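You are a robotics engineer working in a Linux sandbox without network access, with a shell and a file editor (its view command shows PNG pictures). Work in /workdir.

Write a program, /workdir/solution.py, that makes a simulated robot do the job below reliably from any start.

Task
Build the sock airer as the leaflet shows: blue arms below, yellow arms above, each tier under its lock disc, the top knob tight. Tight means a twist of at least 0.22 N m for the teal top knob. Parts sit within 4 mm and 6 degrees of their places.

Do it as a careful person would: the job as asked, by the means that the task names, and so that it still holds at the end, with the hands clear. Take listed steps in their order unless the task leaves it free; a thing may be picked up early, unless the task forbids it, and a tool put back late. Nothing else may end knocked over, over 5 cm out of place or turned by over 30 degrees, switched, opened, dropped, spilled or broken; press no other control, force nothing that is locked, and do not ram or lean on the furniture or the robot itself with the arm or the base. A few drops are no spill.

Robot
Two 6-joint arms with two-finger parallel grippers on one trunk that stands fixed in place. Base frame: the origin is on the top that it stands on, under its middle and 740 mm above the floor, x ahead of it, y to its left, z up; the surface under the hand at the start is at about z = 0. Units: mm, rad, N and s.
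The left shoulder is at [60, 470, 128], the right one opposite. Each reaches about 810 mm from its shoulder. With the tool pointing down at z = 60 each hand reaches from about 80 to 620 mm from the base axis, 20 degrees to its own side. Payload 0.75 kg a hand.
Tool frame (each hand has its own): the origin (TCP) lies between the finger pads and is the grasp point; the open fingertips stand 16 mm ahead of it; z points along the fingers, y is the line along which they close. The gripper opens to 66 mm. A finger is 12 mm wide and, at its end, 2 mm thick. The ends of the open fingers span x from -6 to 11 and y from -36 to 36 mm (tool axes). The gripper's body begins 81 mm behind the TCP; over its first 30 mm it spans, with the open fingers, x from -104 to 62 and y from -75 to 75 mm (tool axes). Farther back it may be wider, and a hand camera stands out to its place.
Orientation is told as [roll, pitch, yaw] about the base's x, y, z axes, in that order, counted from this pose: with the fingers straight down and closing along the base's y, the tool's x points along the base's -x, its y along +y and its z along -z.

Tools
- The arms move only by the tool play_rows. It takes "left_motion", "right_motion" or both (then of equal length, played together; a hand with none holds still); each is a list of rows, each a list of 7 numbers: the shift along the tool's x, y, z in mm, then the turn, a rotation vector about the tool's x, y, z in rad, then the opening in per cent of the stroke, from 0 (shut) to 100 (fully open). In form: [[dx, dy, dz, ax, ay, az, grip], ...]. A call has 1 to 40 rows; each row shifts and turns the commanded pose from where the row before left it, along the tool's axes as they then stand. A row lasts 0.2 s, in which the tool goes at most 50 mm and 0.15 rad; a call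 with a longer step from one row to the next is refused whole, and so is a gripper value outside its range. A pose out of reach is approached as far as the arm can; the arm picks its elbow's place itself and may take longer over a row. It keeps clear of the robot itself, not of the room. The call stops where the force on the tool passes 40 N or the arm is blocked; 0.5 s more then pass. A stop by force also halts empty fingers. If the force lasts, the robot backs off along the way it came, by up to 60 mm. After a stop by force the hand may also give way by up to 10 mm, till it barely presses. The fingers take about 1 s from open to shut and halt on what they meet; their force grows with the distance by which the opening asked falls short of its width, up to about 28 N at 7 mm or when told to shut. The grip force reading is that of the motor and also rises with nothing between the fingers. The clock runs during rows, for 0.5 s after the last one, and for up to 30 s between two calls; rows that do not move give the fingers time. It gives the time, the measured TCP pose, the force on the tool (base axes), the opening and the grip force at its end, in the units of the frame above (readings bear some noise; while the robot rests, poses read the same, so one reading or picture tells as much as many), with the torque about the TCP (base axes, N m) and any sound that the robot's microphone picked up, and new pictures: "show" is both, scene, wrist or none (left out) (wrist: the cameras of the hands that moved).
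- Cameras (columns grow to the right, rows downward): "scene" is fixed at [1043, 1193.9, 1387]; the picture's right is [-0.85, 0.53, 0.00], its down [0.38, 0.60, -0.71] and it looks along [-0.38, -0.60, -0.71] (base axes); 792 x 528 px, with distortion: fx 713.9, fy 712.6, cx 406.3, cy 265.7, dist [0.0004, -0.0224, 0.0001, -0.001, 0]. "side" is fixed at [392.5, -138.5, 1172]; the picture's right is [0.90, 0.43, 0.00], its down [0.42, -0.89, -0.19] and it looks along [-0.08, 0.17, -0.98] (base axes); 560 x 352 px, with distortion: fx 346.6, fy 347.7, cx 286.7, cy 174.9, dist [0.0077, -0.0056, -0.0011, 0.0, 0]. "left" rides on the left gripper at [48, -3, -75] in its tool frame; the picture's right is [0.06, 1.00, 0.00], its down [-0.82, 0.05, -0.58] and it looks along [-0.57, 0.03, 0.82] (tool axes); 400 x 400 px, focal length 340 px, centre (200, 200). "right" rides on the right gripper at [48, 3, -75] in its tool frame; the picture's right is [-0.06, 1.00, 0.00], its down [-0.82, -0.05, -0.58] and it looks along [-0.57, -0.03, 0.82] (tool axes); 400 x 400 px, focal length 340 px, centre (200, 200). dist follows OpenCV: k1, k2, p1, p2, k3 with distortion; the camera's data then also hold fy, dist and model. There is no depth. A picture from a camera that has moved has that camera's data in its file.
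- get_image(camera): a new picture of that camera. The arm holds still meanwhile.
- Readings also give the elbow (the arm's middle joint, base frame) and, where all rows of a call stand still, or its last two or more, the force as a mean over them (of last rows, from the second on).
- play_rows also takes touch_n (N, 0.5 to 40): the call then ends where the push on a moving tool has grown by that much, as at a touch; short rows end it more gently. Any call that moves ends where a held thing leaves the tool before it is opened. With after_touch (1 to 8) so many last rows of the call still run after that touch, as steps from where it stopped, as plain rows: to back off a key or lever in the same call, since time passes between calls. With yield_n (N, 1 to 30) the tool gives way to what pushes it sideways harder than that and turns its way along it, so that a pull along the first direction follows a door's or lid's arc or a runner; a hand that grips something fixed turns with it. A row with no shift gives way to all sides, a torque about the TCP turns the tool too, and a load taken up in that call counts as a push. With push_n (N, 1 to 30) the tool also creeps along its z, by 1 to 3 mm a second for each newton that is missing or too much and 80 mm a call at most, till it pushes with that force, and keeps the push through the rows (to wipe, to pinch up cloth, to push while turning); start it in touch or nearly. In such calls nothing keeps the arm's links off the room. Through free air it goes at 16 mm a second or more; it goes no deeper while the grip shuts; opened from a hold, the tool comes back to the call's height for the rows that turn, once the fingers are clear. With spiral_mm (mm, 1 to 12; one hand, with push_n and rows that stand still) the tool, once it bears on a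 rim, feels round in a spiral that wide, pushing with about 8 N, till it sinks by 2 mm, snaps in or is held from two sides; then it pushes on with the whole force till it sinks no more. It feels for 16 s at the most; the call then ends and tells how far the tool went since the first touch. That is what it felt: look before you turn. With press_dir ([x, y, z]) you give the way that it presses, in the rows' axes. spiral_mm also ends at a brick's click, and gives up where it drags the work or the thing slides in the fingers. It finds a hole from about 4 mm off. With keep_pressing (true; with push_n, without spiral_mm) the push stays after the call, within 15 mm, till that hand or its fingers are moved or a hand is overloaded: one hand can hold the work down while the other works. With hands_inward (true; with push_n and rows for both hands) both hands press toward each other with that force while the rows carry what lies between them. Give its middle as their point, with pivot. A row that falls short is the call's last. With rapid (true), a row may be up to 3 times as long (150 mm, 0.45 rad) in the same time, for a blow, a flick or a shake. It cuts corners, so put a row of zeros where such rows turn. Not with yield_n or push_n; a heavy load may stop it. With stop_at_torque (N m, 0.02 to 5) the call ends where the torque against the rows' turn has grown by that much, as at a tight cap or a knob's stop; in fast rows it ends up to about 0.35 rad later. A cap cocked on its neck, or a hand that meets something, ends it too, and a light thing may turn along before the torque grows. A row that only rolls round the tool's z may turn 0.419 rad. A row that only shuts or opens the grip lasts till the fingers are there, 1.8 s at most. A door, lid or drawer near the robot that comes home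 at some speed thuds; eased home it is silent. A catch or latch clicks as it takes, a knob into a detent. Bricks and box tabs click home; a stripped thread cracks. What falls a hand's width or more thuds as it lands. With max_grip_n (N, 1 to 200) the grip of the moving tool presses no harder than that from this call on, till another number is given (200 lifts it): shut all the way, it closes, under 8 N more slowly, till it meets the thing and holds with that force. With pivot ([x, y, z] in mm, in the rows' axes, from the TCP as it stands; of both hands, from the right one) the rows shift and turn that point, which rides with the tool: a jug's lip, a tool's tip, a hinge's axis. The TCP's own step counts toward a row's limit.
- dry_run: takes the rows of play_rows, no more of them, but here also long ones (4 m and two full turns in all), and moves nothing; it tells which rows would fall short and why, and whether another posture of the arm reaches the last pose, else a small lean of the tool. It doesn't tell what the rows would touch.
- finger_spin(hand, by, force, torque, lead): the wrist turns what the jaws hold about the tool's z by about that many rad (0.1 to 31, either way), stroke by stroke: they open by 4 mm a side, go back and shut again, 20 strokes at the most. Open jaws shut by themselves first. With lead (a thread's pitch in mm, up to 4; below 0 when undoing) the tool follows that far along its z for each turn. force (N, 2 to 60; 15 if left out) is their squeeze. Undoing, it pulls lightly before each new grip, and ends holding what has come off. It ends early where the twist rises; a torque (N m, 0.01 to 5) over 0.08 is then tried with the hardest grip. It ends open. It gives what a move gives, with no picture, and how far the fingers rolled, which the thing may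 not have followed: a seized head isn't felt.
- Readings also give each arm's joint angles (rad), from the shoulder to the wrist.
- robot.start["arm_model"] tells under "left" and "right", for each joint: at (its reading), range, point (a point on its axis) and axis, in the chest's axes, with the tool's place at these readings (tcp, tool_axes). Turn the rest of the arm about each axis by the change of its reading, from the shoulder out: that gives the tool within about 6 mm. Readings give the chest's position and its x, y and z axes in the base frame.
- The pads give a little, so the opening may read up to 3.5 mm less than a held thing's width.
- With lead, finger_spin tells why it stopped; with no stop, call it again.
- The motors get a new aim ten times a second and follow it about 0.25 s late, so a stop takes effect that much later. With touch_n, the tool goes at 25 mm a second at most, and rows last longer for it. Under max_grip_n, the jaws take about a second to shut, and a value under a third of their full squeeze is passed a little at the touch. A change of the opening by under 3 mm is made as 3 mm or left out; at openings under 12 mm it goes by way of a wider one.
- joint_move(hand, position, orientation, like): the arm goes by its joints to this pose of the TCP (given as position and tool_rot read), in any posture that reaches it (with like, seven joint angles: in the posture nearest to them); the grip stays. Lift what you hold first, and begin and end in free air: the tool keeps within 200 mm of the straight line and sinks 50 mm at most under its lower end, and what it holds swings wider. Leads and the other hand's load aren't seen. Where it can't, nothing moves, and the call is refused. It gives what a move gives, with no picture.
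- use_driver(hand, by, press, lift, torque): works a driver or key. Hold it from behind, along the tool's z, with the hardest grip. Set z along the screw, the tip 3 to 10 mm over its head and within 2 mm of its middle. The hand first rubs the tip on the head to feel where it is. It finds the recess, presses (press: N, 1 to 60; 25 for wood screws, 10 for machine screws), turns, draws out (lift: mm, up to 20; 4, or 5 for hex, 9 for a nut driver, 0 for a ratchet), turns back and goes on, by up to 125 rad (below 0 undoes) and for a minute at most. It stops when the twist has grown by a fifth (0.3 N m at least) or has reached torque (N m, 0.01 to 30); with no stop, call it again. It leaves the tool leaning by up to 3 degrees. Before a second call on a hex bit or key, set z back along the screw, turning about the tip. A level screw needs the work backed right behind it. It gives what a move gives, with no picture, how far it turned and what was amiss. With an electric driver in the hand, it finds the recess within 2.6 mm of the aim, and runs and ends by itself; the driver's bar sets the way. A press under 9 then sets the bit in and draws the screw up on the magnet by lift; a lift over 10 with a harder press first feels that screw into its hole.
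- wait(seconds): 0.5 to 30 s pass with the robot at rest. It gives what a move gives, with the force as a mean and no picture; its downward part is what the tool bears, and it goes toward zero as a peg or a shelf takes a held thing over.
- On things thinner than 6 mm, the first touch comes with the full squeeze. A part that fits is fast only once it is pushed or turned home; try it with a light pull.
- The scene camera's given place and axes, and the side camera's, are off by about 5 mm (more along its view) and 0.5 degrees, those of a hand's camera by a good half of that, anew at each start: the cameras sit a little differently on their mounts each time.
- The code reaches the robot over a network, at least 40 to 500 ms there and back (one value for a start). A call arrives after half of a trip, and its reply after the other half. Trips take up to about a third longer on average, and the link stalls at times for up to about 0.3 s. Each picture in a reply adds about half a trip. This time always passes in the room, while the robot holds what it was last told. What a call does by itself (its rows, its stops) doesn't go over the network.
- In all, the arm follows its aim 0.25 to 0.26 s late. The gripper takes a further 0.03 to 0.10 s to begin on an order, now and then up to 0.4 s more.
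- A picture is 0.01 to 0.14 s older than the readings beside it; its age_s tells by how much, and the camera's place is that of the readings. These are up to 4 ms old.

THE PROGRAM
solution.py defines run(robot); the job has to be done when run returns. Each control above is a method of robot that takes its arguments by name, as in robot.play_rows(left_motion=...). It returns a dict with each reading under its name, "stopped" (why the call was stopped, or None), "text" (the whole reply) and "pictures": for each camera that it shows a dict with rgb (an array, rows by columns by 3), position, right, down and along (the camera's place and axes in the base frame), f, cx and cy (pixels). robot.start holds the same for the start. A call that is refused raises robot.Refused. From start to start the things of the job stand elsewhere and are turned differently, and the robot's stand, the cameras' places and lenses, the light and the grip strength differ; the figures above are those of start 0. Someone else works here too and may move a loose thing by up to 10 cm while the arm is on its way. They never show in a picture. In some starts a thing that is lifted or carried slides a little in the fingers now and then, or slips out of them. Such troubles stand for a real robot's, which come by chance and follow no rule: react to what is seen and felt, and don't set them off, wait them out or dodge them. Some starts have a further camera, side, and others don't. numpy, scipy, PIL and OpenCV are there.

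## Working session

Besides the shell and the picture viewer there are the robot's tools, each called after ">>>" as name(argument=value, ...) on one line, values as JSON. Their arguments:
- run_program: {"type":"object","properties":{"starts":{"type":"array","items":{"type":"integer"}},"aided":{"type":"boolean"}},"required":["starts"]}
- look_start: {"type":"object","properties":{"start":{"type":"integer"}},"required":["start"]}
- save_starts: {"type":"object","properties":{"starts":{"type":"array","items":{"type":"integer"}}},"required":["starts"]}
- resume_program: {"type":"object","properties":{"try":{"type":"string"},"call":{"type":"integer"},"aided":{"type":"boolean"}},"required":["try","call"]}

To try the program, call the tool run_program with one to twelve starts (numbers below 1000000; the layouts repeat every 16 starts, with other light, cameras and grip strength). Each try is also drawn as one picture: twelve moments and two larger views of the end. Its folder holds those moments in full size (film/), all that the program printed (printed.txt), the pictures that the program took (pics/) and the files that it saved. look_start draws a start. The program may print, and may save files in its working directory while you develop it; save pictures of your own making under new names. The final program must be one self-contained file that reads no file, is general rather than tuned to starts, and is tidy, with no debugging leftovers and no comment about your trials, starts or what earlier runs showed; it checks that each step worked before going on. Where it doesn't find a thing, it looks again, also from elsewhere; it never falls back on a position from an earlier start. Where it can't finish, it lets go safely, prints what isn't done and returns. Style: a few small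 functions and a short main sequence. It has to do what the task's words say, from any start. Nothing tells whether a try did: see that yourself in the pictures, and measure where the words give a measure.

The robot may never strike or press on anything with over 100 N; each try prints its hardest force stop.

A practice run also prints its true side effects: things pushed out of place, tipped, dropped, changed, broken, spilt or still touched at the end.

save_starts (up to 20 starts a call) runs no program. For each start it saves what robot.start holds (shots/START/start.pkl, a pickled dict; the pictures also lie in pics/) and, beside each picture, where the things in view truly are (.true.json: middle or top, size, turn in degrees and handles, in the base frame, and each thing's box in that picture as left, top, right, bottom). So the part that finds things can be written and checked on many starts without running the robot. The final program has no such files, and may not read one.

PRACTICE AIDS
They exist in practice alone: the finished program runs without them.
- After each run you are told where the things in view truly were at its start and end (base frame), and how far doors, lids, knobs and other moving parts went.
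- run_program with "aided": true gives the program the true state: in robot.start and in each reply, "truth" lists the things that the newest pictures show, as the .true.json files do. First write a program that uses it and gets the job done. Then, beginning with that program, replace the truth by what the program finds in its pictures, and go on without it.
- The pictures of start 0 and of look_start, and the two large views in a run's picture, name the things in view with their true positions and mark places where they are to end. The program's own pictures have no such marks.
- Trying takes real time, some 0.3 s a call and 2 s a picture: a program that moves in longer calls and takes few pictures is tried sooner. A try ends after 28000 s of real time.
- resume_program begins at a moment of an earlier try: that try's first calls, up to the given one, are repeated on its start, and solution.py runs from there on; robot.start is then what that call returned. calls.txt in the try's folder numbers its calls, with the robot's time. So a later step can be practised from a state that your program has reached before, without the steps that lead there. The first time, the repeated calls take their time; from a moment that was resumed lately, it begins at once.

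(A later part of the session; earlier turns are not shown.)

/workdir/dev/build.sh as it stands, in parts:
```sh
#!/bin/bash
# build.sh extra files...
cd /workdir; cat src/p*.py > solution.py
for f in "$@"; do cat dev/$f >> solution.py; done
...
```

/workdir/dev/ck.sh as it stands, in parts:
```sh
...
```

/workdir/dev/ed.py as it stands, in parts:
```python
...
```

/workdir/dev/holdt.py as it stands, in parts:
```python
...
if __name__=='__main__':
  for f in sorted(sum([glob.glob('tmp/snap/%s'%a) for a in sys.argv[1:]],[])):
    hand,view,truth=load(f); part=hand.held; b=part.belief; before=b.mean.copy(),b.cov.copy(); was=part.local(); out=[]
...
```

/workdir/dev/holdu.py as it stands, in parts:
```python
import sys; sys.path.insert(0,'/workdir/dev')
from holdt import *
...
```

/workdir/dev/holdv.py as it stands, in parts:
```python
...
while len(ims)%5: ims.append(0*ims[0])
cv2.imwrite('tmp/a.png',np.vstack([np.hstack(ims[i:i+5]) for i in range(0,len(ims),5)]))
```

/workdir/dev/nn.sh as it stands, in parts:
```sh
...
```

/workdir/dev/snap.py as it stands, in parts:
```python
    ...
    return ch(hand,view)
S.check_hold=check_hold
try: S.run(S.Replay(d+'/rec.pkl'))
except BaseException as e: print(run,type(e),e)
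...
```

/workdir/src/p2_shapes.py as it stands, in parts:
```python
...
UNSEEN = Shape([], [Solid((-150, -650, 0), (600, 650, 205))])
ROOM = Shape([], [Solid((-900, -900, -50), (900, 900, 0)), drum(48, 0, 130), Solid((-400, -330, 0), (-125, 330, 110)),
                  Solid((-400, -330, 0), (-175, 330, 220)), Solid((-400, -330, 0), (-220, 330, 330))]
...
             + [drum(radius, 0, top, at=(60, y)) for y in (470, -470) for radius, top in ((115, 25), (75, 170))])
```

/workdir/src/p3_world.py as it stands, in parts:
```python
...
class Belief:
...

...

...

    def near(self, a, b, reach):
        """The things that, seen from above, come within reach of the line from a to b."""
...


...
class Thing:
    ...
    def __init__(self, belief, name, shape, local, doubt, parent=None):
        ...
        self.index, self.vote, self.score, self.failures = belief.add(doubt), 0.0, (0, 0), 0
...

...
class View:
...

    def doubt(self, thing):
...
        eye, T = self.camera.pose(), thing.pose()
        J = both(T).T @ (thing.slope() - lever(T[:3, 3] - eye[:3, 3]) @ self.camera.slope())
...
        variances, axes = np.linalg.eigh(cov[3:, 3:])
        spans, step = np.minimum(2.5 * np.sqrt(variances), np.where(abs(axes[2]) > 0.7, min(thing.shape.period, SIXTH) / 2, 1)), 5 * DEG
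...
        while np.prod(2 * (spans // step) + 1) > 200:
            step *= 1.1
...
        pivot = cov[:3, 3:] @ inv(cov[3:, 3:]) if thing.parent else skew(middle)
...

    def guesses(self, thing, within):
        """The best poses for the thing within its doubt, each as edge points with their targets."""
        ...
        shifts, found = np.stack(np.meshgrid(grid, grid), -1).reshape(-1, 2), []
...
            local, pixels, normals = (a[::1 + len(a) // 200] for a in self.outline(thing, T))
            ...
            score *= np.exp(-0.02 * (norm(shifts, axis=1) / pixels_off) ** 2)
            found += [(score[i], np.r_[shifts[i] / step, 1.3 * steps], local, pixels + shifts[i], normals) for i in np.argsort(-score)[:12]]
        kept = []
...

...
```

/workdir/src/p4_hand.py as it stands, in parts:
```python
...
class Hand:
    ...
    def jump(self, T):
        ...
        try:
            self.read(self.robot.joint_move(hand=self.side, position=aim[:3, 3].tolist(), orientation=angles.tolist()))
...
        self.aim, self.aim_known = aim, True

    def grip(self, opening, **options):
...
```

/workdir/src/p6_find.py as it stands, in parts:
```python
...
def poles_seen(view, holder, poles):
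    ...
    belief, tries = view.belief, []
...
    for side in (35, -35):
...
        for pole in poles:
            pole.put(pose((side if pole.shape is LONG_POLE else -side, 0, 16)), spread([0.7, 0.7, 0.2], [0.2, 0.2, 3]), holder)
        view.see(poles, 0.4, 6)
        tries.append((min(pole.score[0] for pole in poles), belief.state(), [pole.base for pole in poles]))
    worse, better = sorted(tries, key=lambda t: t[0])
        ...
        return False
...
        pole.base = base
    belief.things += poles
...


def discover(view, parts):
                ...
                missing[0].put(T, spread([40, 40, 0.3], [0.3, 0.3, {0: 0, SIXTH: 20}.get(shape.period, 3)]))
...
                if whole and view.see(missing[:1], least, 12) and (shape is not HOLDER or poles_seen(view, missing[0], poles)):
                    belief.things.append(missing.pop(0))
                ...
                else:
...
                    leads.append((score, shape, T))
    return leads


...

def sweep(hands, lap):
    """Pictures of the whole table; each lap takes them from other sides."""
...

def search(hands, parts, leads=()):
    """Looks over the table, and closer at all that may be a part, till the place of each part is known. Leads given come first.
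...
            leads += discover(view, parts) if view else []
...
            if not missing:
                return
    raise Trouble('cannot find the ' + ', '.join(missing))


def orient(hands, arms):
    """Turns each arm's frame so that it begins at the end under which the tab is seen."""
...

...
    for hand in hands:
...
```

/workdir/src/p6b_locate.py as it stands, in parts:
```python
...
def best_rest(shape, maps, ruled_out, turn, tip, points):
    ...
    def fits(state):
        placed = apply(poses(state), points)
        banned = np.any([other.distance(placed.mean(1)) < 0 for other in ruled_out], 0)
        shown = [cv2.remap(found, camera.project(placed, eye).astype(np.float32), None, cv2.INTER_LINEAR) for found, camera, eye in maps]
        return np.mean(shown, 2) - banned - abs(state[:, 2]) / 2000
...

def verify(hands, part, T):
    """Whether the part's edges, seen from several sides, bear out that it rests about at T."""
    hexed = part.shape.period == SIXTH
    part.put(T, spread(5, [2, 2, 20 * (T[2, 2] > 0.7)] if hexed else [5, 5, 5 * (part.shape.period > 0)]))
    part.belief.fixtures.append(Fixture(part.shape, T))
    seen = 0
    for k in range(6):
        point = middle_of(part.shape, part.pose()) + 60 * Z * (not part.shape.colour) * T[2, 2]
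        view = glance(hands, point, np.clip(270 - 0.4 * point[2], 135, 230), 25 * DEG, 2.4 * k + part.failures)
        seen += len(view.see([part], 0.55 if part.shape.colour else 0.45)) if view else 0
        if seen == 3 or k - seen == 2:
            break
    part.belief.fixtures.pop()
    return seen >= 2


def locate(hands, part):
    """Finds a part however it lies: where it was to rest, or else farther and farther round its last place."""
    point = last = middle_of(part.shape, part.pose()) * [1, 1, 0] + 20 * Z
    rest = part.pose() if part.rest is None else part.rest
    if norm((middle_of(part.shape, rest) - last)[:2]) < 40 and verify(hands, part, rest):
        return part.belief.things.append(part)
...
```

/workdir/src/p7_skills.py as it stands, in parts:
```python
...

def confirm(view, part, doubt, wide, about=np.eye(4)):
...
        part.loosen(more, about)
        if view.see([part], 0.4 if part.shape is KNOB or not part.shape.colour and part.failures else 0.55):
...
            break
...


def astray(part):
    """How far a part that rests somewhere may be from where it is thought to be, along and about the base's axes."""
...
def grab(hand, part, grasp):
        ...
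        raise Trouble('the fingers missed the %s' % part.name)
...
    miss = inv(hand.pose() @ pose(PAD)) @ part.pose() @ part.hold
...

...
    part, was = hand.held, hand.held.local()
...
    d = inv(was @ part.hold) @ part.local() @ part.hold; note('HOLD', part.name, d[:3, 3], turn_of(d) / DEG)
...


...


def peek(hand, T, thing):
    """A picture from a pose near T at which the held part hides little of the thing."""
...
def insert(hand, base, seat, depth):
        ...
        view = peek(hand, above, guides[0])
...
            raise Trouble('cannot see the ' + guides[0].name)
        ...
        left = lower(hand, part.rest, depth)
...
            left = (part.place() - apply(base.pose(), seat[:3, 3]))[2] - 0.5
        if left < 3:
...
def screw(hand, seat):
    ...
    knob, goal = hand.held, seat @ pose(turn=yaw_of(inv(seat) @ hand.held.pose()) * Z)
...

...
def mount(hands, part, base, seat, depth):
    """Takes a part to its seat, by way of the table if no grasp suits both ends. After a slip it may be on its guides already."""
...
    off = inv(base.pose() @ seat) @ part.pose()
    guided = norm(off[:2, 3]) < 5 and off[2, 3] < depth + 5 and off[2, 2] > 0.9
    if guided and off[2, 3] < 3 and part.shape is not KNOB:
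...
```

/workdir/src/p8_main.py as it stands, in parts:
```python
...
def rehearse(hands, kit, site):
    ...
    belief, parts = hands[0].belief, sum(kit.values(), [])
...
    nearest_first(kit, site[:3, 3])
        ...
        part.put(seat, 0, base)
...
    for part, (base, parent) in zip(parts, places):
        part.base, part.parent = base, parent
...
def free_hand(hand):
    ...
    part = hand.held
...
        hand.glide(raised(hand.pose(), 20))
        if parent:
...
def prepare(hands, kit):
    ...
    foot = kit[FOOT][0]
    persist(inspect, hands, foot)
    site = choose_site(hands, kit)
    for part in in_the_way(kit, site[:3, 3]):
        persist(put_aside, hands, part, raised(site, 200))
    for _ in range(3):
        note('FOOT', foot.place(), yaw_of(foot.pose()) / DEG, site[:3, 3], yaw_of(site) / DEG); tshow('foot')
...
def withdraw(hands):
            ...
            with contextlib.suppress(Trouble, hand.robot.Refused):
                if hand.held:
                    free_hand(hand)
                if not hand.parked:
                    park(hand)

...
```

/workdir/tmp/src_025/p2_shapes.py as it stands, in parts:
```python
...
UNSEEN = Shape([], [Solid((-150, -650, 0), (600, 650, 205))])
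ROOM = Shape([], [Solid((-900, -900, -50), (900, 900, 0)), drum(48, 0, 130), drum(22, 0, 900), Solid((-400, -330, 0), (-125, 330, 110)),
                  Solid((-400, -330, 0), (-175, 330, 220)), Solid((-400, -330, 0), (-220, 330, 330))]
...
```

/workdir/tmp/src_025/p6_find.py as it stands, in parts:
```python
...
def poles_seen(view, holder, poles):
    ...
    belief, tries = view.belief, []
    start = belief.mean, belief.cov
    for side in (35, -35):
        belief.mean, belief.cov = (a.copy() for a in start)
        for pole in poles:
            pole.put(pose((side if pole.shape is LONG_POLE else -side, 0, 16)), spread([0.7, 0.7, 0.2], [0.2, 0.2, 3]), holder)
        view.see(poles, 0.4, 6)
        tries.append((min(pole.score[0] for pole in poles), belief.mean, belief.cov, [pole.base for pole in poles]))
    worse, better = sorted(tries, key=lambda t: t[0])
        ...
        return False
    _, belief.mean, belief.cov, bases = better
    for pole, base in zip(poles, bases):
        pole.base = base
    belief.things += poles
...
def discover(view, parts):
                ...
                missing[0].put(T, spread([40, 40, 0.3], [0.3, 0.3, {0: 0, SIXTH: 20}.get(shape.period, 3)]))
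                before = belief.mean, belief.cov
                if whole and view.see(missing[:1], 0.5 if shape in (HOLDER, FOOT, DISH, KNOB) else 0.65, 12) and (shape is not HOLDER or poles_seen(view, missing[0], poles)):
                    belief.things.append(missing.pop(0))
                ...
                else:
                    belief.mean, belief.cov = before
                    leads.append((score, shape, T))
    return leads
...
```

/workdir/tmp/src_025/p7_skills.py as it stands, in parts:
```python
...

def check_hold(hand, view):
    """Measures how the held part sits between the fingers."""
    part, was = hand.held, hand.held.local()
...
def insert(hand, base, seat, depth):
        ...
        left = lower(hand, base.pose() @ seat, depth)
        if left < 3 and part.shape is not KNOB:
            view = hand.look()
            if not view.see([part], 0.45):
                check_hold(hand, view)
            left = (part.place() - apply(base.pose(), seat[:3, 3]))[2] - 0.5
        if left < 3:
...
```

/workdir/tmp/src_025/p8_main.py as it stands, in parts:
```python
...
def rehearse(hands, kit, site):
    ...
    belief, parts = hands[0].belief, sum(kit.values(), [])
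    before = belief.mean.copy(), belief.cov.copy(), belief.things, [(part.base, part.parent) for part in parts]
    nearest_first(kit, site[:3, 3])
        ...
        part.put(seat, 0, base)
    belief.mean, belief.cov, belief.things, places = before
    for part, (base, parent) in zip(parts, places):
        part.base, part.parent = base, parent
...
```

```bash
cd /workdir; python3 - <<'EOF'
import sys; sys.path.insert(0,'dev')
from ed import *
# mast
sub(P2,"drum(48, 0, 130), drum(22, 0, 900), Solid","drum(48, 0, 130), Solid")
sub(P2,"""             + [drum(radius, 0, top, at=(60, y))""","""             + [drum(31, z - 40, z + 40, at=(17 - 0.28 * z, 0)) for z in range(160, 700, 80)]
             + [drum(radius, 0, top, at=(60, y))""")
sub(P4,"""        self.read(self.robot.joint_move(hand=self.side, position=aim[:3, 3].tolist(), orientation=angles.tolist()))
""","""        try:
            self.read(self.robot.joint_move(hand=self.side, position=aim[:3, 3].tolist(), orientation=angles.tolist()))
        except self.robot.Refused as refusal:
            raise Trouble('the %s hand cannot move: %s' % (self.side, refusal))
""")
# depth hypotheses
between(P3,"    def doubt(self, thing):","    def guesses(",'''    def doubt(self, thing):
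        """How unsure the thing's place in the picture is (pixels), and poses that cover the doubt about its turn and distance."""
        eye, T = self.camera.pose(), thing.pose()
        J = both(T).T @ (thing.slope() - lever(T[:3, 3] - eye[:3, 3]) @ self.camera.slope())
        cov, eye = J @ self.belief.cov @ J.T, inv(T) @ eye
        middle = thing.shape.outline(eye[:3, 3])[:, :3].mean(0)
        sight, place = middle - eye[:3, 3], lever(middle)[:3] @ cov @ lever(middle)[:3].T
        pixels = np.sqrt(np.linalg.eigvalsh(eye[:3, :2].T @ place @ eye[:3, :2])[-1]) * self.camera.focal / norm(sight)
        variances, axes = np.linalg.eigh(cov[3:, 3:])
        spans, step = np.minimum(2.5 * np.sqrt(variances), np.where(abs(axes[2]) > 0.7, min(thing.shape.period, SIXTH) / 2, 1)), 5 * DEG
        spans = np.r_[spans, 2.5 / np.sqrt(sight @ inv(place) @ sight)]
        while np.prod(2 * (spans // step) + 1) > 200:
            step *= 1.1
        grid = np.array(list(itertools.product(*[np.arange(-n, n + 1) for n in spans // step])))
        pivot = cov[:3, 3:] @ inv(cov[3:, 3:]) if thing.parent else skew(middle)
        return pixels, [(steps, T @ pose(pivot @ turn + steps[3] * step * sight, turn)) for steps, turn in zip(grid, grid[:, :3] @ axes.T * step)]

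''')
sub(P3,"for turn, T in poses:","for steps, T in poses:")
sub(P3,"np.r_[shifts[i] / step, 1.3 * turn]","np.r_[shifts[i] / step, 1.3 * steps]")
# belief state
sub(P3,"""    def near(self, a, b, reach):""","""    def state(self):
        return self.mean.copy(), self.cov.copy()

    def go_back(self, state):
        self.mean, self.cov = (a.copy() for a in state)

    def near(self, a, b, reach):""")
sub(P3,"self.hold, self.home, self.rest, self.strokes = np.eye(4), None, None, []","self.hold, self.homes, self.rest, self.strokes = np.eye(4), [], None, []")
sub(P6,"""    start = belief.mean, belief.cov
    for side in (35, -35):
        belief.mean, belief.cov = (a.copy() for a in start)
""","""    start = belief.state()
    for side in (35, -35):
        belief.go_back(start)
""")
sub(P6,"belief.mean, belief.cov, [pole.base for pole in poles]))","belief.state(), [pole.base for pole in poles]))")
sub(P6,"""    _, belief.mean, belief.cov, bases = better
    for pole, base in zip(poles, bases):
""","""    belief.go_back(better[1])
    for pole, base in zip(poles, better[2]):
""")
sub(P6,"""                before = belief.mean, belief.cov
                if whole and view.see(missing[:1], 0.5 if shape in (HOLDER, FOOT, DISH, KNOB) else 0.65, 12) and""","""                before, least = belief.state(), 0.78 if shape is DISC else 0.5 if shape in (HOLDER, FOOT, DISH, KNOB) else 0.65
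                if whole and view.see(missing[:1], least, 12) and""")
sub(P6,"                    belief.mean, belief.cov = before\n","                    belief.go_back(before)\n")
between(P6,"def search(","def orient(",'''def search(hands, parts, leads=()):
    """Looks over the table, and closer at all that may be a part, till the place of each part is known. Leads given come first.
    A lap that falls short may have taken a hub for a disc, so the next one seeks the discs anew."""
    belief, leads, visited = hands[0].belief, list(leads), []
    for lap in range(4):
        belief.things = [thing for thing in belief.things if thing not in parts or thing.shape is not DISC]
        for view in itertools.chain(follow_up(hands, parts, leads, visited, 4), sweep(hands, lap), follow_up(hands, parts, leads, visited, 20)):
            leads += discover(view, parts) if view else []
            missing = [part.name for part in parts if part not in belief.things]
            if not missing:
                return
    raise Trouble('cannot find the ' + ', '.join(missing))


''')
s=open(P6).read(); open(P6,'w').write(s+'''

def align(hands, thing):
    """Has each hand look at the thing from close by, so that both agree on where it is."""
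    for hand in hands:
        hand.belief.blur(hand.index, ARM_DOUBT / 6)
        glance([hand], thing.place() + thing.shape.top * Z, 170, 20 * DEG)
''')
between(P7,"def confirm(","def astray(",'''def confirm(view, part, doubt, wide, about=np.eye(4)):
    """Measures a part that should be in view; if it does not fit well at once, a wider search may find a clearly better fit."""
    start, tries = part.belief.state(), []
    for more, handicap in ((doubt, 0), (doubt + wide, 0.12)):
        part.belief.go_back(start)
        part.loosen(more, about)
        if view.see([part], 0.4 if part.shape is KNOB or not part.shape.colour and part.failures else 0.55):
            tries.append((part.score[0] - handicap, part.belief.state()))
        if part.score[0] > 0.75:
            break
    part.belief.go_back(max(tries, key=lambda t: t[0])[1] if tries else start)
    return bool(tries)


''')
between(P7,"def check_hold(","def peek(",'''def measure_hold(hand, view, jolted=False):
    """Measures how the held part sits between the fingers; tells whether it is there. One that cannot be seen is only felt."""
    part, was = hand.held, hand.held.local()
    part.loosen(spread([1.2 * (part.shape.period > np.pi), 0, 0], 0))
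    seen = confirm(view, part, spread([0.3, 0, 0.3], [0, 4 if jolted else 0.5, 0]), spread([4, 0.5, 7], [0.5, 8, 1]), part.hold)
    d = inv(was @ part.hold) @ part.local() @ part.hold; note('HOLD', part.name, d[:3, 3], turn_of(d) / DEG)
    return (seen or part.score[1] < 20) and abs(hand.width - part.shape.width) < 3.5


def check_hold(hand, *how):
    if not measure_hold(hand, *how):
        raise Trouble('lost hold of the ' + hand.held.name)


''')
sub(P7,"part.hold, part.home, part.rest = grasp @ pose(PAD), (part.local(), part.parent), part.pose()","part.hold, part.homes, part.rest = grasp @ pose(PAD), [(part.local(), part.parent)] * 2, part.pose()")
sub(P7,"back, (first, last), knob.home, wrings = inv(knob.local()), swing(hand, goal), None, 0","back, (first, last), knob.homes, wrings = inv(knob.local()), swing(hand, goal), [], 0")
sub(P7,"""        check_hold(hand, view)
        if not confirm(view, guides[0], spread([0.3, 0.3, 0.1], [0.2, 0.2, 0.5]), spread([3, 3, 0.5], [0.5, 0.5, 8])):""","""        check_hold(hand, view, attempt > 0)
        if not confirm(view, guides[0], spread([0.3, 0.3, 0.1], [0.2, 0.2, 0.5]), spread([4, 4, 0.5], [0.5, 0.5, 8])):""")
sub(P7,"""        if left < 3 and part.shape is not KNOB:
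            view = hand.look()
            if not view.see([part], 0.45):
                check_hold(hand, view)
            left =""","""        if left < 3 and part.shape is not KNOB and measure_hold(hand, hand.look()):
            left =""")
sub(P7,"""    off = inv(base.pose() @ seat) @ part.pose()
""","""    if part.failures > 1:
        align(hands, base)
    off = inv(base.pose() @ seat) @ part.pose()
""")
sub(P8,"""    if part and part.home and abs(hand.width - part.shape.width) < 3.5 and part.failures < 4:
        local, parent = part.home
""","""    if part and part.homes and abs(hand.width - part.shape.width) < 3.5:
        local, parent = part.homes.pop()
""")
sub(P8,"""                if hand.held:
                    hand.held.failures = 3 + (hand.held.failures == 3)
                    free_hand(hand)
""","""                if hand.held:
                    free_hand(hand)
""")
sub(P8,"""            persist(inspect, hands, foot)


""","""            persist(inspect, hands, foot)
    align(hands, foot)


""")
sub(P8,"before = belief.mean.copy(), belief.cov.copy(), belief.things, [(part.base, part.parent) for part in parts]","state, things, places = belief.state(), belief.things, [(part.base, part.parent) for part in parts]")
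sub(P8,"    belief.mean, belief.cov, belief.things, places = before\n","    belief.go_back(state)\n    belief.things = things\n")
EOF
bash dev/ck.sh ex12.py None "LAST=20"
```

```text
(no output)
```

```bash
cd /workdir; bash dev/nn.sh 026_start23 245 330 150 | grep "LOCATE\|hub" | head -40 | cut -c1-150; python3 dev/body.py | cut -c1-150 | awk '{print $1,$2,$3,$(NF-14),$0}' | grep -o "clear -\?[0-9]* solid [0-9]*" | sort | uniq -c | sort -k3 -n | tr '\n' ';'
```

```text
[245] GONE hub [305.67 -56.46 128.93]
[249] see right !hub(0.03,156,0.0mm,0.0d)
[251] see right knob(0.92,26,1.8mm,0.2d) !hub(0.37,90,0.6mm,0.2d) dish(0.84,44,0.9mm,0.2d)
[251] see right !hub(0.10,159,0.0mm,0.0d)
[253] see right hub(0.75,22,3.2mm,0.4d) blue arm(0.88,63,1.0mm,0.5d) dish(0.51,33,3.1mm,0.5d) blue arm(0.85,95,0.8mm,0.5d) !blue arm(0.32,34,1.3mm,0.5
[253] see right !hub(0.04,156,0.0mm,0.0d)
[255] see right hub(0.77,143,2.9mm,0.3d) !blue arm(0.44,36,2.6mm,0.3d) blue arm(0.87,26,2.0mm,0.3d) dish(0.46,97,2.3mm,0.3d) blue arm(0.75,45,1.9mm,0.
[255] LOCATE [0.41] [389.59 -13.95  12.  ] 0.0
[258] see right hub(0.70,142,3.6mm,0.9d) blue arm(0.81,44,2.6mm,0.9d) !dish(0.30,73,5.0mm,0.9d) blue arm(0.83,58,1.7mm,1.0d) blue arm(0.86,65,1.5mm,1.
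[258] LOCATE [0.41 0.46] [389.77 -15.01  12.  ] 0.0
[260] LOCATE [0.41 0.46 0.46] [390.86 -15.01  12.01] 0.0
[262] see right hub(0.79,151,2.5mm,0.3d)
[262] see right !hub(0.25,134,0.0mm,0.0d)
[264] see right knob(0.91,40,3.7mm,0.5d) hub(0.68,151,2.3mm,0.4d)
[264] see right !hub(0.30,131,0.0mm,0.0d)
[266] see right hub(0.76,150,1.9mm,0.2d)
[266] see right !hub(0.33,134,0.0mm,0.0d)
[268] see right knob(0.94,40,2.6mm,0.6d) hub(0.75,142,1.7mm,0.5d) !blue arm(0.16,29,3.8mm,0.6d) !dish(0.17,46,2.7mm,0.5d) !blue arm(0.03,70,3.5mm,0.5d
[268] LOCATE [0.21 0.31 0.39 0.29] [380.87 -37.93  44.9 ] 0.0
[271] see right hub(0.78,153,2.2mm,0.1d) dish(0.99,28,2.1mm,0.3d) !blue arm(0.18,31,1.7mm,0.1d)
[271] see right !hub(0.23,154,0.0mm,0.0d)
[273] see right !hub(0.30,157,0.0mm,0.0d)
[275] see right hub(0.76,156,1.8mm,0.2d) !blue arm(0.40,27,1.0mm,0.2d)
[275] see right !hub(0.31,157,0.0mm,0.0d)
[278] see left hub(0.65,116,2.3mm,0.9d) blue arm(0.83,65,3.4mm,0.9d) dish(0.97,150,1.5mm,0.9d) blue arm(0.84,31,3.4mm,0.9d) blue arm(0.89,47,3.3mm,1.0
[278] LOCATE [0.24 0.24 0.31 0.27 0.17] [409.99   1.08  12.  ] 0.0
[281] see left hub(0.68,158,2.1mm,0.3d) !blue arm(0.44,102,2.4mm,0.2d) blue arm(0.48,129,2.4mm,0.2d)
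[281] see left !hub(0.23,159,0.0mm,0.0d)
[283] see left hub(0.77,157,2.1mm,0.2d)
[283] see left !hub(0.22,156,0.0mm,0.0d)
[286] see left hub(0.69,142,1.7mm,0.2d)
[286] see left !hub(0.38,130,0.0mm,0.0d)
[289] see left hub(0.74,139,4.0mm,0.4d) !blue arm(0.21,48,5.3mm,0.4d) dish(0.94,105,3.1mm,0.4d) !blue arm(0.37,33,5.2mm,0.4d)
[289] LOCATE [0.18 0.15 0.12 0.15 0.1  0.19] [366.01 -17.82  17.16] 0.0
[292] see right hub(0.84,152,1.3mm,0.0d) dish(1.00,27,1.3mm,0.1d)
[292] see right !hub(0.21,156,0.0mm,0.0d)
[294] see right knob(0.92,38,1.2mm,0.3d) hub(0.65,109,1.1mm,0.3d)
[294] see right !hub(0.22,159,0.0mm,0.0d)
[296] see right hub(0.75,149,1.0mm,0.2d) dish(1.00,21,1.2mm,0.1d)
[296] see right !hub(0.22,158,0.0mm,0.0d)
      2 clear -19 solid 8;      1 clear -18 solid 7;      1 clear -16 solid 8;      2 clear -16 solid 7;      2 clear -15 solid 7;      3 clear -15 solid 8;      3 clear -14 solid 7;      1 clear -13 solid 8;      2 clear -13 solid 7;      1 clear -12 solid 6;      3 clear -11 solid 7;      2 clear -10 solid 7;      1 clear -8 solid 7;      1 clear -7 solid 7;      1 clear 18 solid 15;
```

```bash
cd /workdir; python3 - <<'EOF'
import sys; sys.path.insert(0,'dev')
from ed import *
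P='/workdir/src/p6b_locate.py'
between(P,"def verify(","def locate(",'''def verify(hands, part, T):
    """Whether pictures from several sides in a row bear out that the part rests about at T; it may lean on something."""
    hexed, middle = part.shape.period == SIXTH, pose(part.shape.solids[0].middle)
    doubt = spread(5, [2, 2, 20 * (T[2, 2] > 0.7)] if hexed else [5, 5, 5 * (part.shape.period > 0)])
    wide = spread(3, [15, 15 * (part.shape.period < np.pi), 0] if part.shape.colour else 2)
    part.belief.fixtures.append(Fixture(part.shape, T))
    streak = 0
    for k in range(7):
        if streak == 0:
            part.put(T, 0)
        point = middle_of(part.shape, part.pose()) + 60 * Z * (not part.shape.colour) * T[2, 2]
        view = glance(hands, point, np.clip(270 - 0.4 * point[2], 135, 230), 25 * DEG, 2.4 * k + part.failures)
        seen = view and confirm(view, part, *((0 * doubt, wide / 5) if streak else (doubt, wide)), middle)
        streak = streak + 1 if seen else streak * (streak > 1)
        if streak == 3 or k - streak >= 2 + (k > 1 and part.score[0] > 0.4):
            break
    part.belief.fixtures.pop()
    return streak >= 2


''')
sub(P,"""        banned = np.any([other.distance(placed.mean(1)) < 0 for other in ruled_out], 0)
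""","""        banned = np.any([other.distance(placed.mean(1)) < 0 for other in ruled_out], 0) | (state[:, :2].clip(*TABLE) != state[:, :2]).any(1)
""")
s=open(P7).read(); i=s.index("def confirm("); j=s.index("def astray("); c=s[i:j]; open(P7,'w').write(s[:i]+s[j:])
sub(P6,"def sweep(",c+"def sweep(")
sub('dev/snap.py',"S.check_hold=check_hold\n","""if len(sys.argv)<3: S.check_hold=check_hold
rc=S.recover
def recover(hands,part):
    f=sys._getframe()
    while 'kit' not in f.f_locals or 'done' not in f.f_locals: f=f.f_back
    save('rec',(hands,f.f_locals['kit'],f.f_locals['done'],part))
    if len(sys.argv)>2 and S.DBG['robot'].n>=int(sys.argv[2]): raise SystemExit('saved')
    return rc(hands,part)
S.recover=recover
""")
EOF
cat > dev/ex17.py <<'EOF'

def run(robot):
    robot=Recorder(robot); t0=time.process_time()
    hands,kit,done,part=restore(CK,robot)
    for t in sum(kit.values(),[]):
        if not hasattr(t,'homes'): t.homes=[t.home]*2 if t.home else []
    try:
        for s in leaflet(hands,kit):
            if done>=LAST: break
            if s[0].parent is s[1]: continue
            if part is not None:
                part.failures=1; recover(hands,part); part=None
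            persist(mount,hands,*s); done+=1; checkpoint((hands,kit,done))
        note('DONE')
    except Trouble as e: print(e); note('FAILED',e)
    withdraw(hands)
    note('cpu',time.process_time()-t0)
EOF
sleep 120; cat tmp/snap?.log; ls tmp/snap/026_start18 tmp/snap/026_start28 | wc -l
```

```text
102
```

```bash
cd /workdir; bash dev/ck.sh ex12.py None "LAST=20"; cat > dev/holdw.py <<'EOF'
import sys; sys.path.insert(0,'/workdir/dev')
from holdt import *
import time
ims=[]
for f in sorted(sum([glob.glob('tmp/snap/%s'%a) for a in sys.argv[1:]],[])):
    hand,view,truth=load(f); part=hand.held; was=part.local(); t=time.process_time()
    tt=true_tilt(part,truth); ok=measure_hold(hand,view); score=view.match(part)
    e=inv(was@part.hold)@part.local()@part.hold
    if score[0]<0.78 or not ok or gap(e,np.eye(4))[0]>2.2 or gap(e,np.eye(4))[1]>3*DEG:
        print(f[18:20],f[-8:-4],part.name,tt,ok,'%.2f %d'%score,e[:3,3],turn_of(e)/DEG,'%.1fs'%(time.process_time()-t),flush=True)
        im=overlay(view,[(part,(0,0,255))],1); cv2.putText(im,f[18:20]+'/'+f[-8:-4],(5,20),0,0.6,(0,255,255),2); ims.append(im)
while len(ims)%4: ims.append(0*ims[0])
cv2.imwrite('tmp/a.png',np.vstack([np.hstack(ims[i:i+4]) for i in range(0,len(ims),4)][:5]))
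EOF
sleep 45; cat tmp/snap?.log; (python3 dev/snap.py 026_start23 245 > tmp/snap1.log 2>&1 &); python3 dev/holdw.py '026_start18/hold*' '026_start28/hold*' '026_start19/hold*'
```

```text
18 0193 long pole 1 True 0.90 86 [-1.16  0.18  4.4 ] [-0.04  1.66  0.03] 2.3s
18 0471 short pole 1 True 0.66 44 [-0.34 -0.15  4.22] [-0.08 -2.82 -0.08] 2.1s
18 0474 short pole 1 True 0.71 44 [-0.37 -0.61  4.01] [-0.39 -2.81 -0.51] 3.8s
18 0489 short pole 3 True 0.68 44 [-0.92  0.45  2.43] [-0.26 -3.81 -0.14] 2.0s
18 0503 short pole 5 True 0.56 38 [-0.2   0.41  1.3 ] [  0.07 -11.03   0.01] 2.2s
18 0506 short pole 3 True 0.83 34 [  4.84  -0.62 -12.57] [-0.49 -1.77 -1.16] 2.3s
18 0576 hub 1 True 0.61 133 [0.01 0.12 0.9 ] [ 0.18  0.25 -0.16] 2.7s
18 0579 hub 1 True 0.73 133 [ 0.    0.16 -0.62] [0.44 1.44 0.52] 3.0s
18 0623 yellow arm 2 True 0.98 40 [-1.49 -0.26 -0.55] [0.13 3.68 0.72] 3.1s
18 0783 yellow arm 1 True 0.61 41 [-0.01  0.02 -0.05] [0.01 0.05 0.08] 3.2s
19 0085 hub 0 True 0.78 140 [-0.07  0.04  0.08] [ 0.07 -0.13 -0.14] 0.3s
19 0302 hub 0 True 0.78 139 [-0.17 -0.08  0.44] [ 0.06 -0.12 -0.03] 0.3s
19 0522 blue arm 14 True 0.89 129 [ 2.44 -0.07 -2.3 ] [ 0.1  14.41 -0.16] 3.0s
19 0536 blue arm 16 True 0.86 130 [-0.14  0.08 -0.22] [-0.15 17.   -0.1 ] 3.3s
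19 0561 blue arm -1 True 0.69 141 [ 3.67  0.21 -1.89] [ 0.08 29.23 -0.44] 3.7s
19 0583 blue arm 2 True 0.92 49 [ 3.35  0.38 -9.38] [ 0.03 -5.69  0.29] 2.2s
19 0586 blue arm 4 True 0.85 46 [ 2.03  0.16 -7.15] [-0.02 -8.91 -0.46] 2.6s
19 0675 hub 1 True 0.70 130 [-0.11 -0.    0.13] [ 0.12 -0.17  0.02] 3.3s
19 0706 yellow arm 6 True 0.96 99 [-0.33  0.16  2.91] [-0.32  5.21  0.51] 3.1s
19 0722 yellow arm 7 True 0.96 94 [0.68 0.13 1.78] [-0.02  6.06  0.22] 3.0s
19 0733 yellow arm 3 True 0.14 21 [0. 0. 0.] [-0.  0. -0.] 2.4s
19 0756 yellow arm 4 True 0.75 102 [ 0.93 -0.05 -0.45] [0.14 0.18 0.06] 2.9s
19 0901 yellow arm -1 True 0.62 40 [-0.31  0.    0.05] [ 0.   -0.08 -0.02] 3.4s
19 0933 lock disc 1 True 0.77 82 [ 0.08 -0.01  0.01] [-0.01 -0.03 -0.01] 0.4s
28 0191 hub 1 True 0.68 141 [-2.61  0.27 10.42] [ 0.38  3.43 -1.12] 2.5s
28 0220 hub 1 True 0.78 133 [ 0.06 -0.02 -0.04] [0.08 0.1  0.04] 0.3s
28 0410 lock disc 1 True 0.97 86 [-0.25 -0.07  5.25] [-0.07  1.61 -0.04] 2.1s
28 0425 lock disc 1 True 0.93 83 [-0.63  0.11  3.89] [0.07 1.09 0.02] 2.2s
28 0460 lock disc 0 True 0.76 85 [ 0.04 -0.02 -0.09] [ 0.06 -0.01 -0.03] 0.4s
28 0486 short pole 0 True 0.76 41 [-0.57  0.06 -0.11] [ 0.04 -0.05 -0.09] 0.4s
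28 0488 short pole 0 True 0.77 41 [0.11 0.   0.03] [0.01 0.02 0.  ] 0.5s
28 0511 hub 0 True 0.76 135 [-0.21 -0.02  0.28] [ 0.    0.21 -0.09] 0.3s
28 0755 lock disc -1 True 0.77 84 [-0.11 -0.01 -0.02] [ 0.04 -0.08  0.04] 0.4s
```

View /workdir/tmp/a.png

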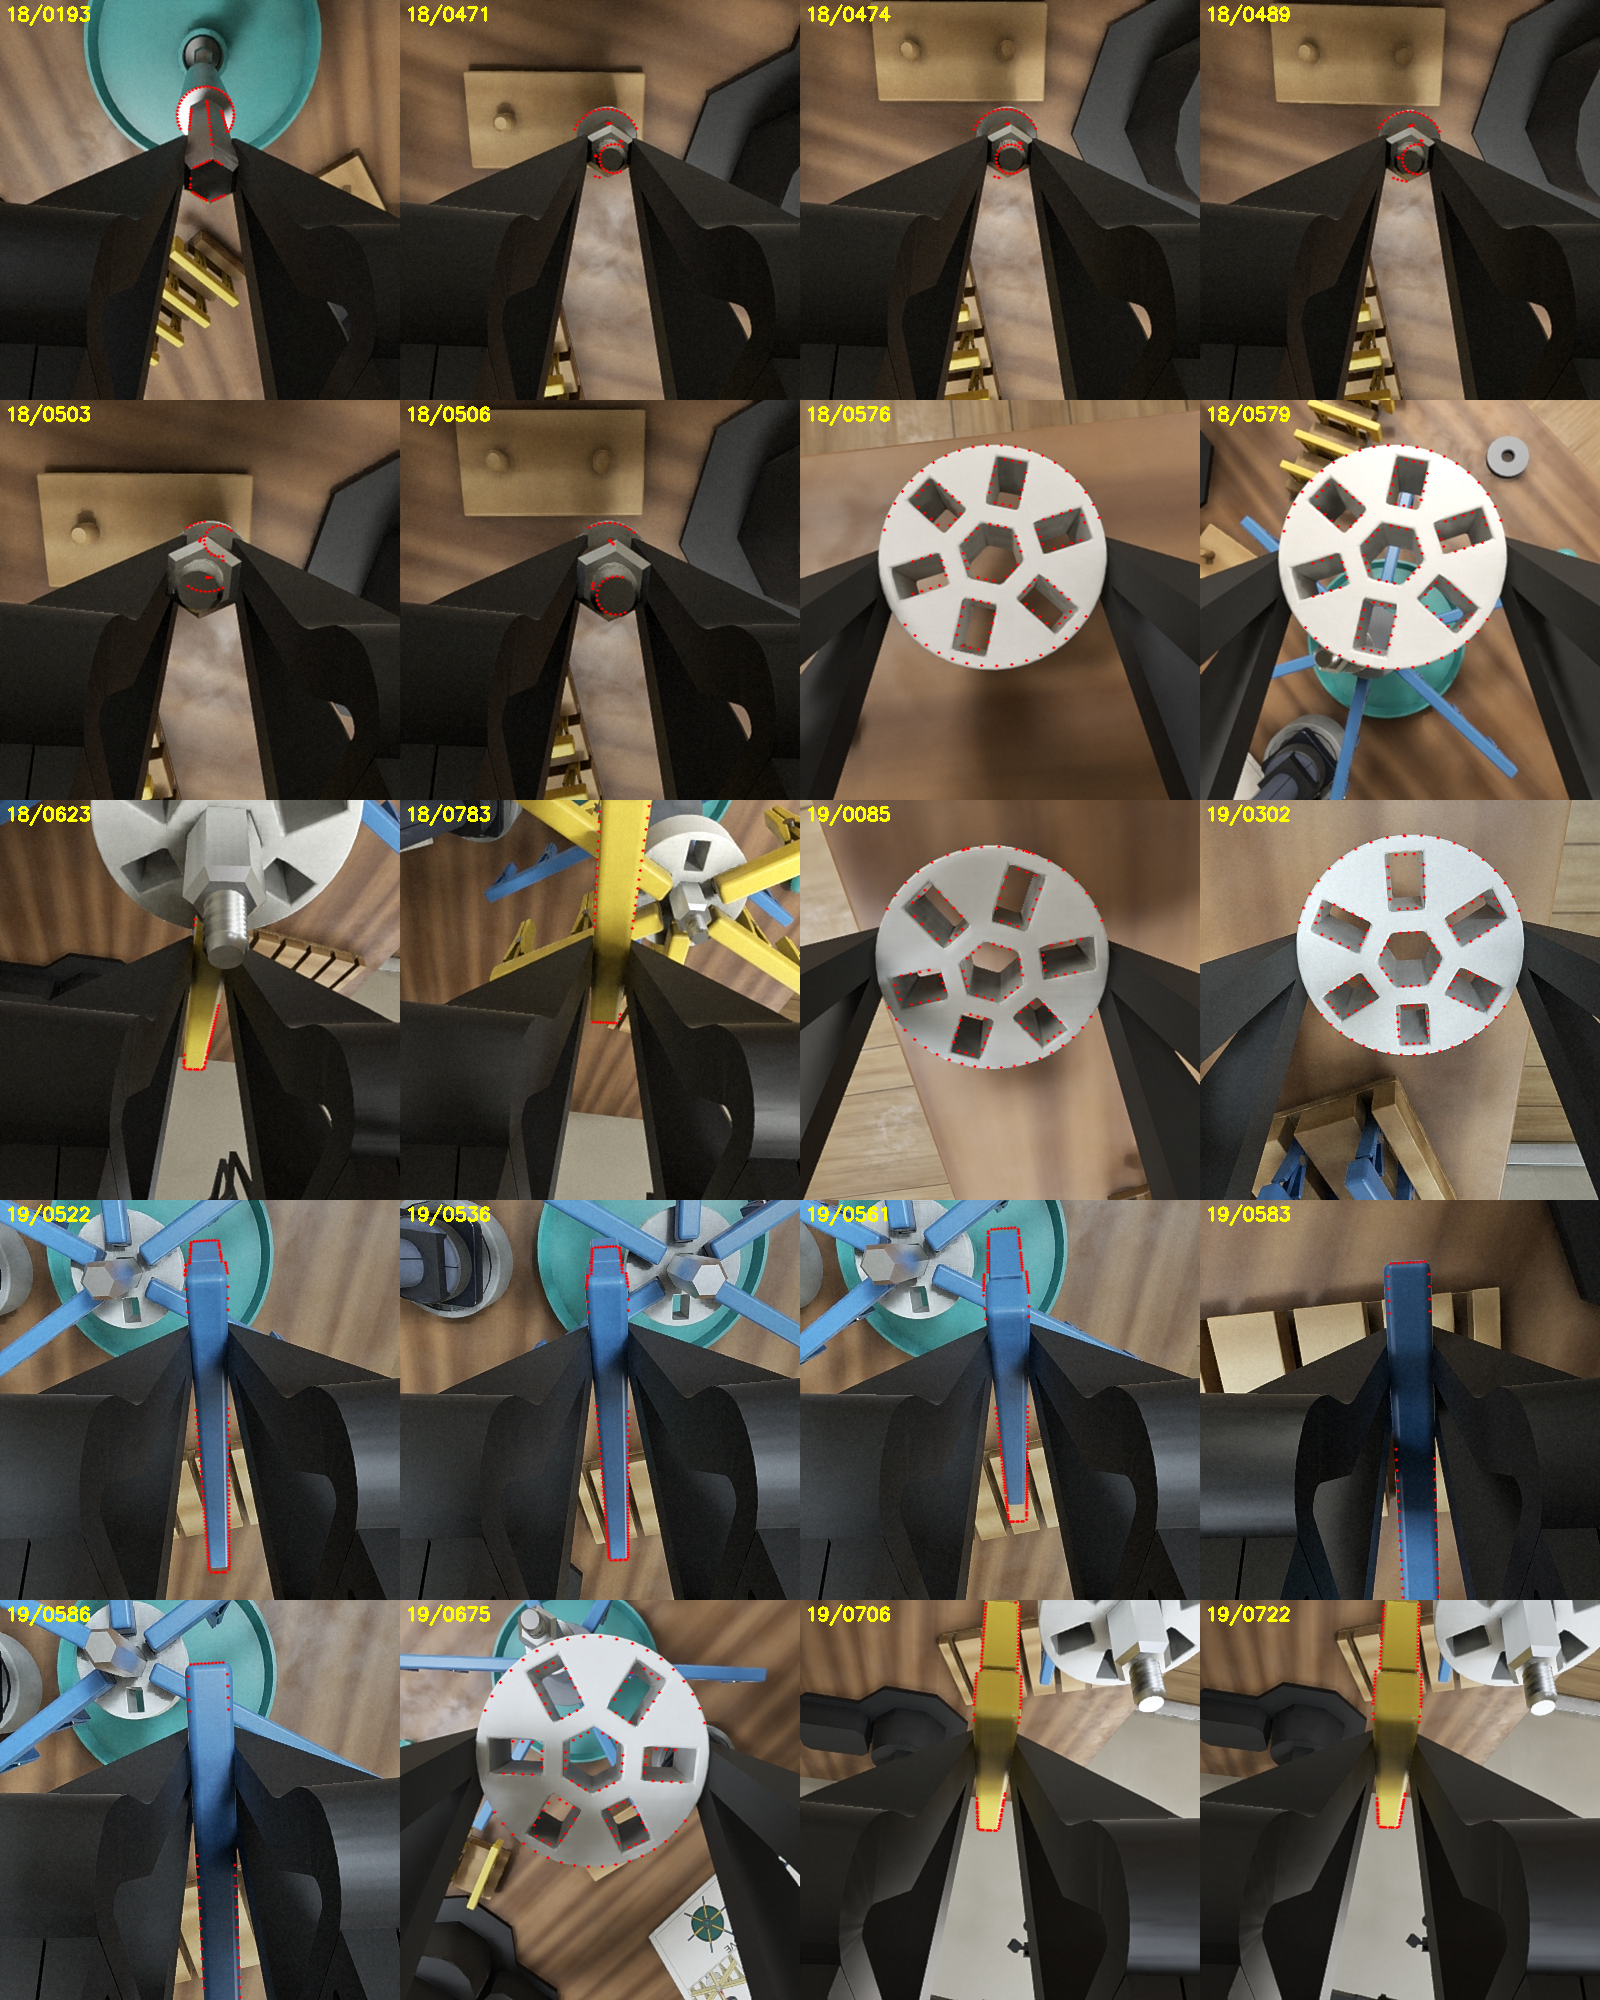

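```bash
cd /workdir; cat > tmp/t.py <<'EOF'
import sys; sys.path.insert(0,'/workdir/dev')
from holdt import *
ims=[]
for f in sorted(glob.glob('tmp/snap/026_start*/hold*')):
    hand,view,truth=load(f); part=hand.held
    if part.name!='short pole' or (f[18:20]=='18' and int(f[-8:-4])<520): continue
    view.see([part],0.1); T=part.pose(); eye=view.camera.pose(); k=6
    im=overlay(view,[(part,(0,0,255))],k)
    for fl,z,c in ((13.3,128,(0,255,0)),(10.8,131,(255,255,0))):
        for u in view.project(apply(T,loop(hexagon(fl,z),1.5)[:,:3]),eye): cv2.circle(im,tuple(np.round((u+0.5)*k-0.5).astype(int)),2,c,-1)
    c=view.project(apply(T,[[0,0,133]]),eye)[0].astype(int)
    ims.append(im[(c[1]-42)*k:(c[1]+42)*k,(c[0]-33)*k:(c[0]+33)*k])
cv2.imwrite('tmp/a.png',np.vstack([np.hstack(ims[i:i+4]) for i in (0,4)]))
EOF
python3 tmp/t.py; cat tmp/snap1.log
```

```text
Trouble: cannot see the foot well
Trouble: the blue arm has slipped out
Trouble: lost hold of the short pole
Trouble: the hub has slipped out
026_start18 ended at 1170
```

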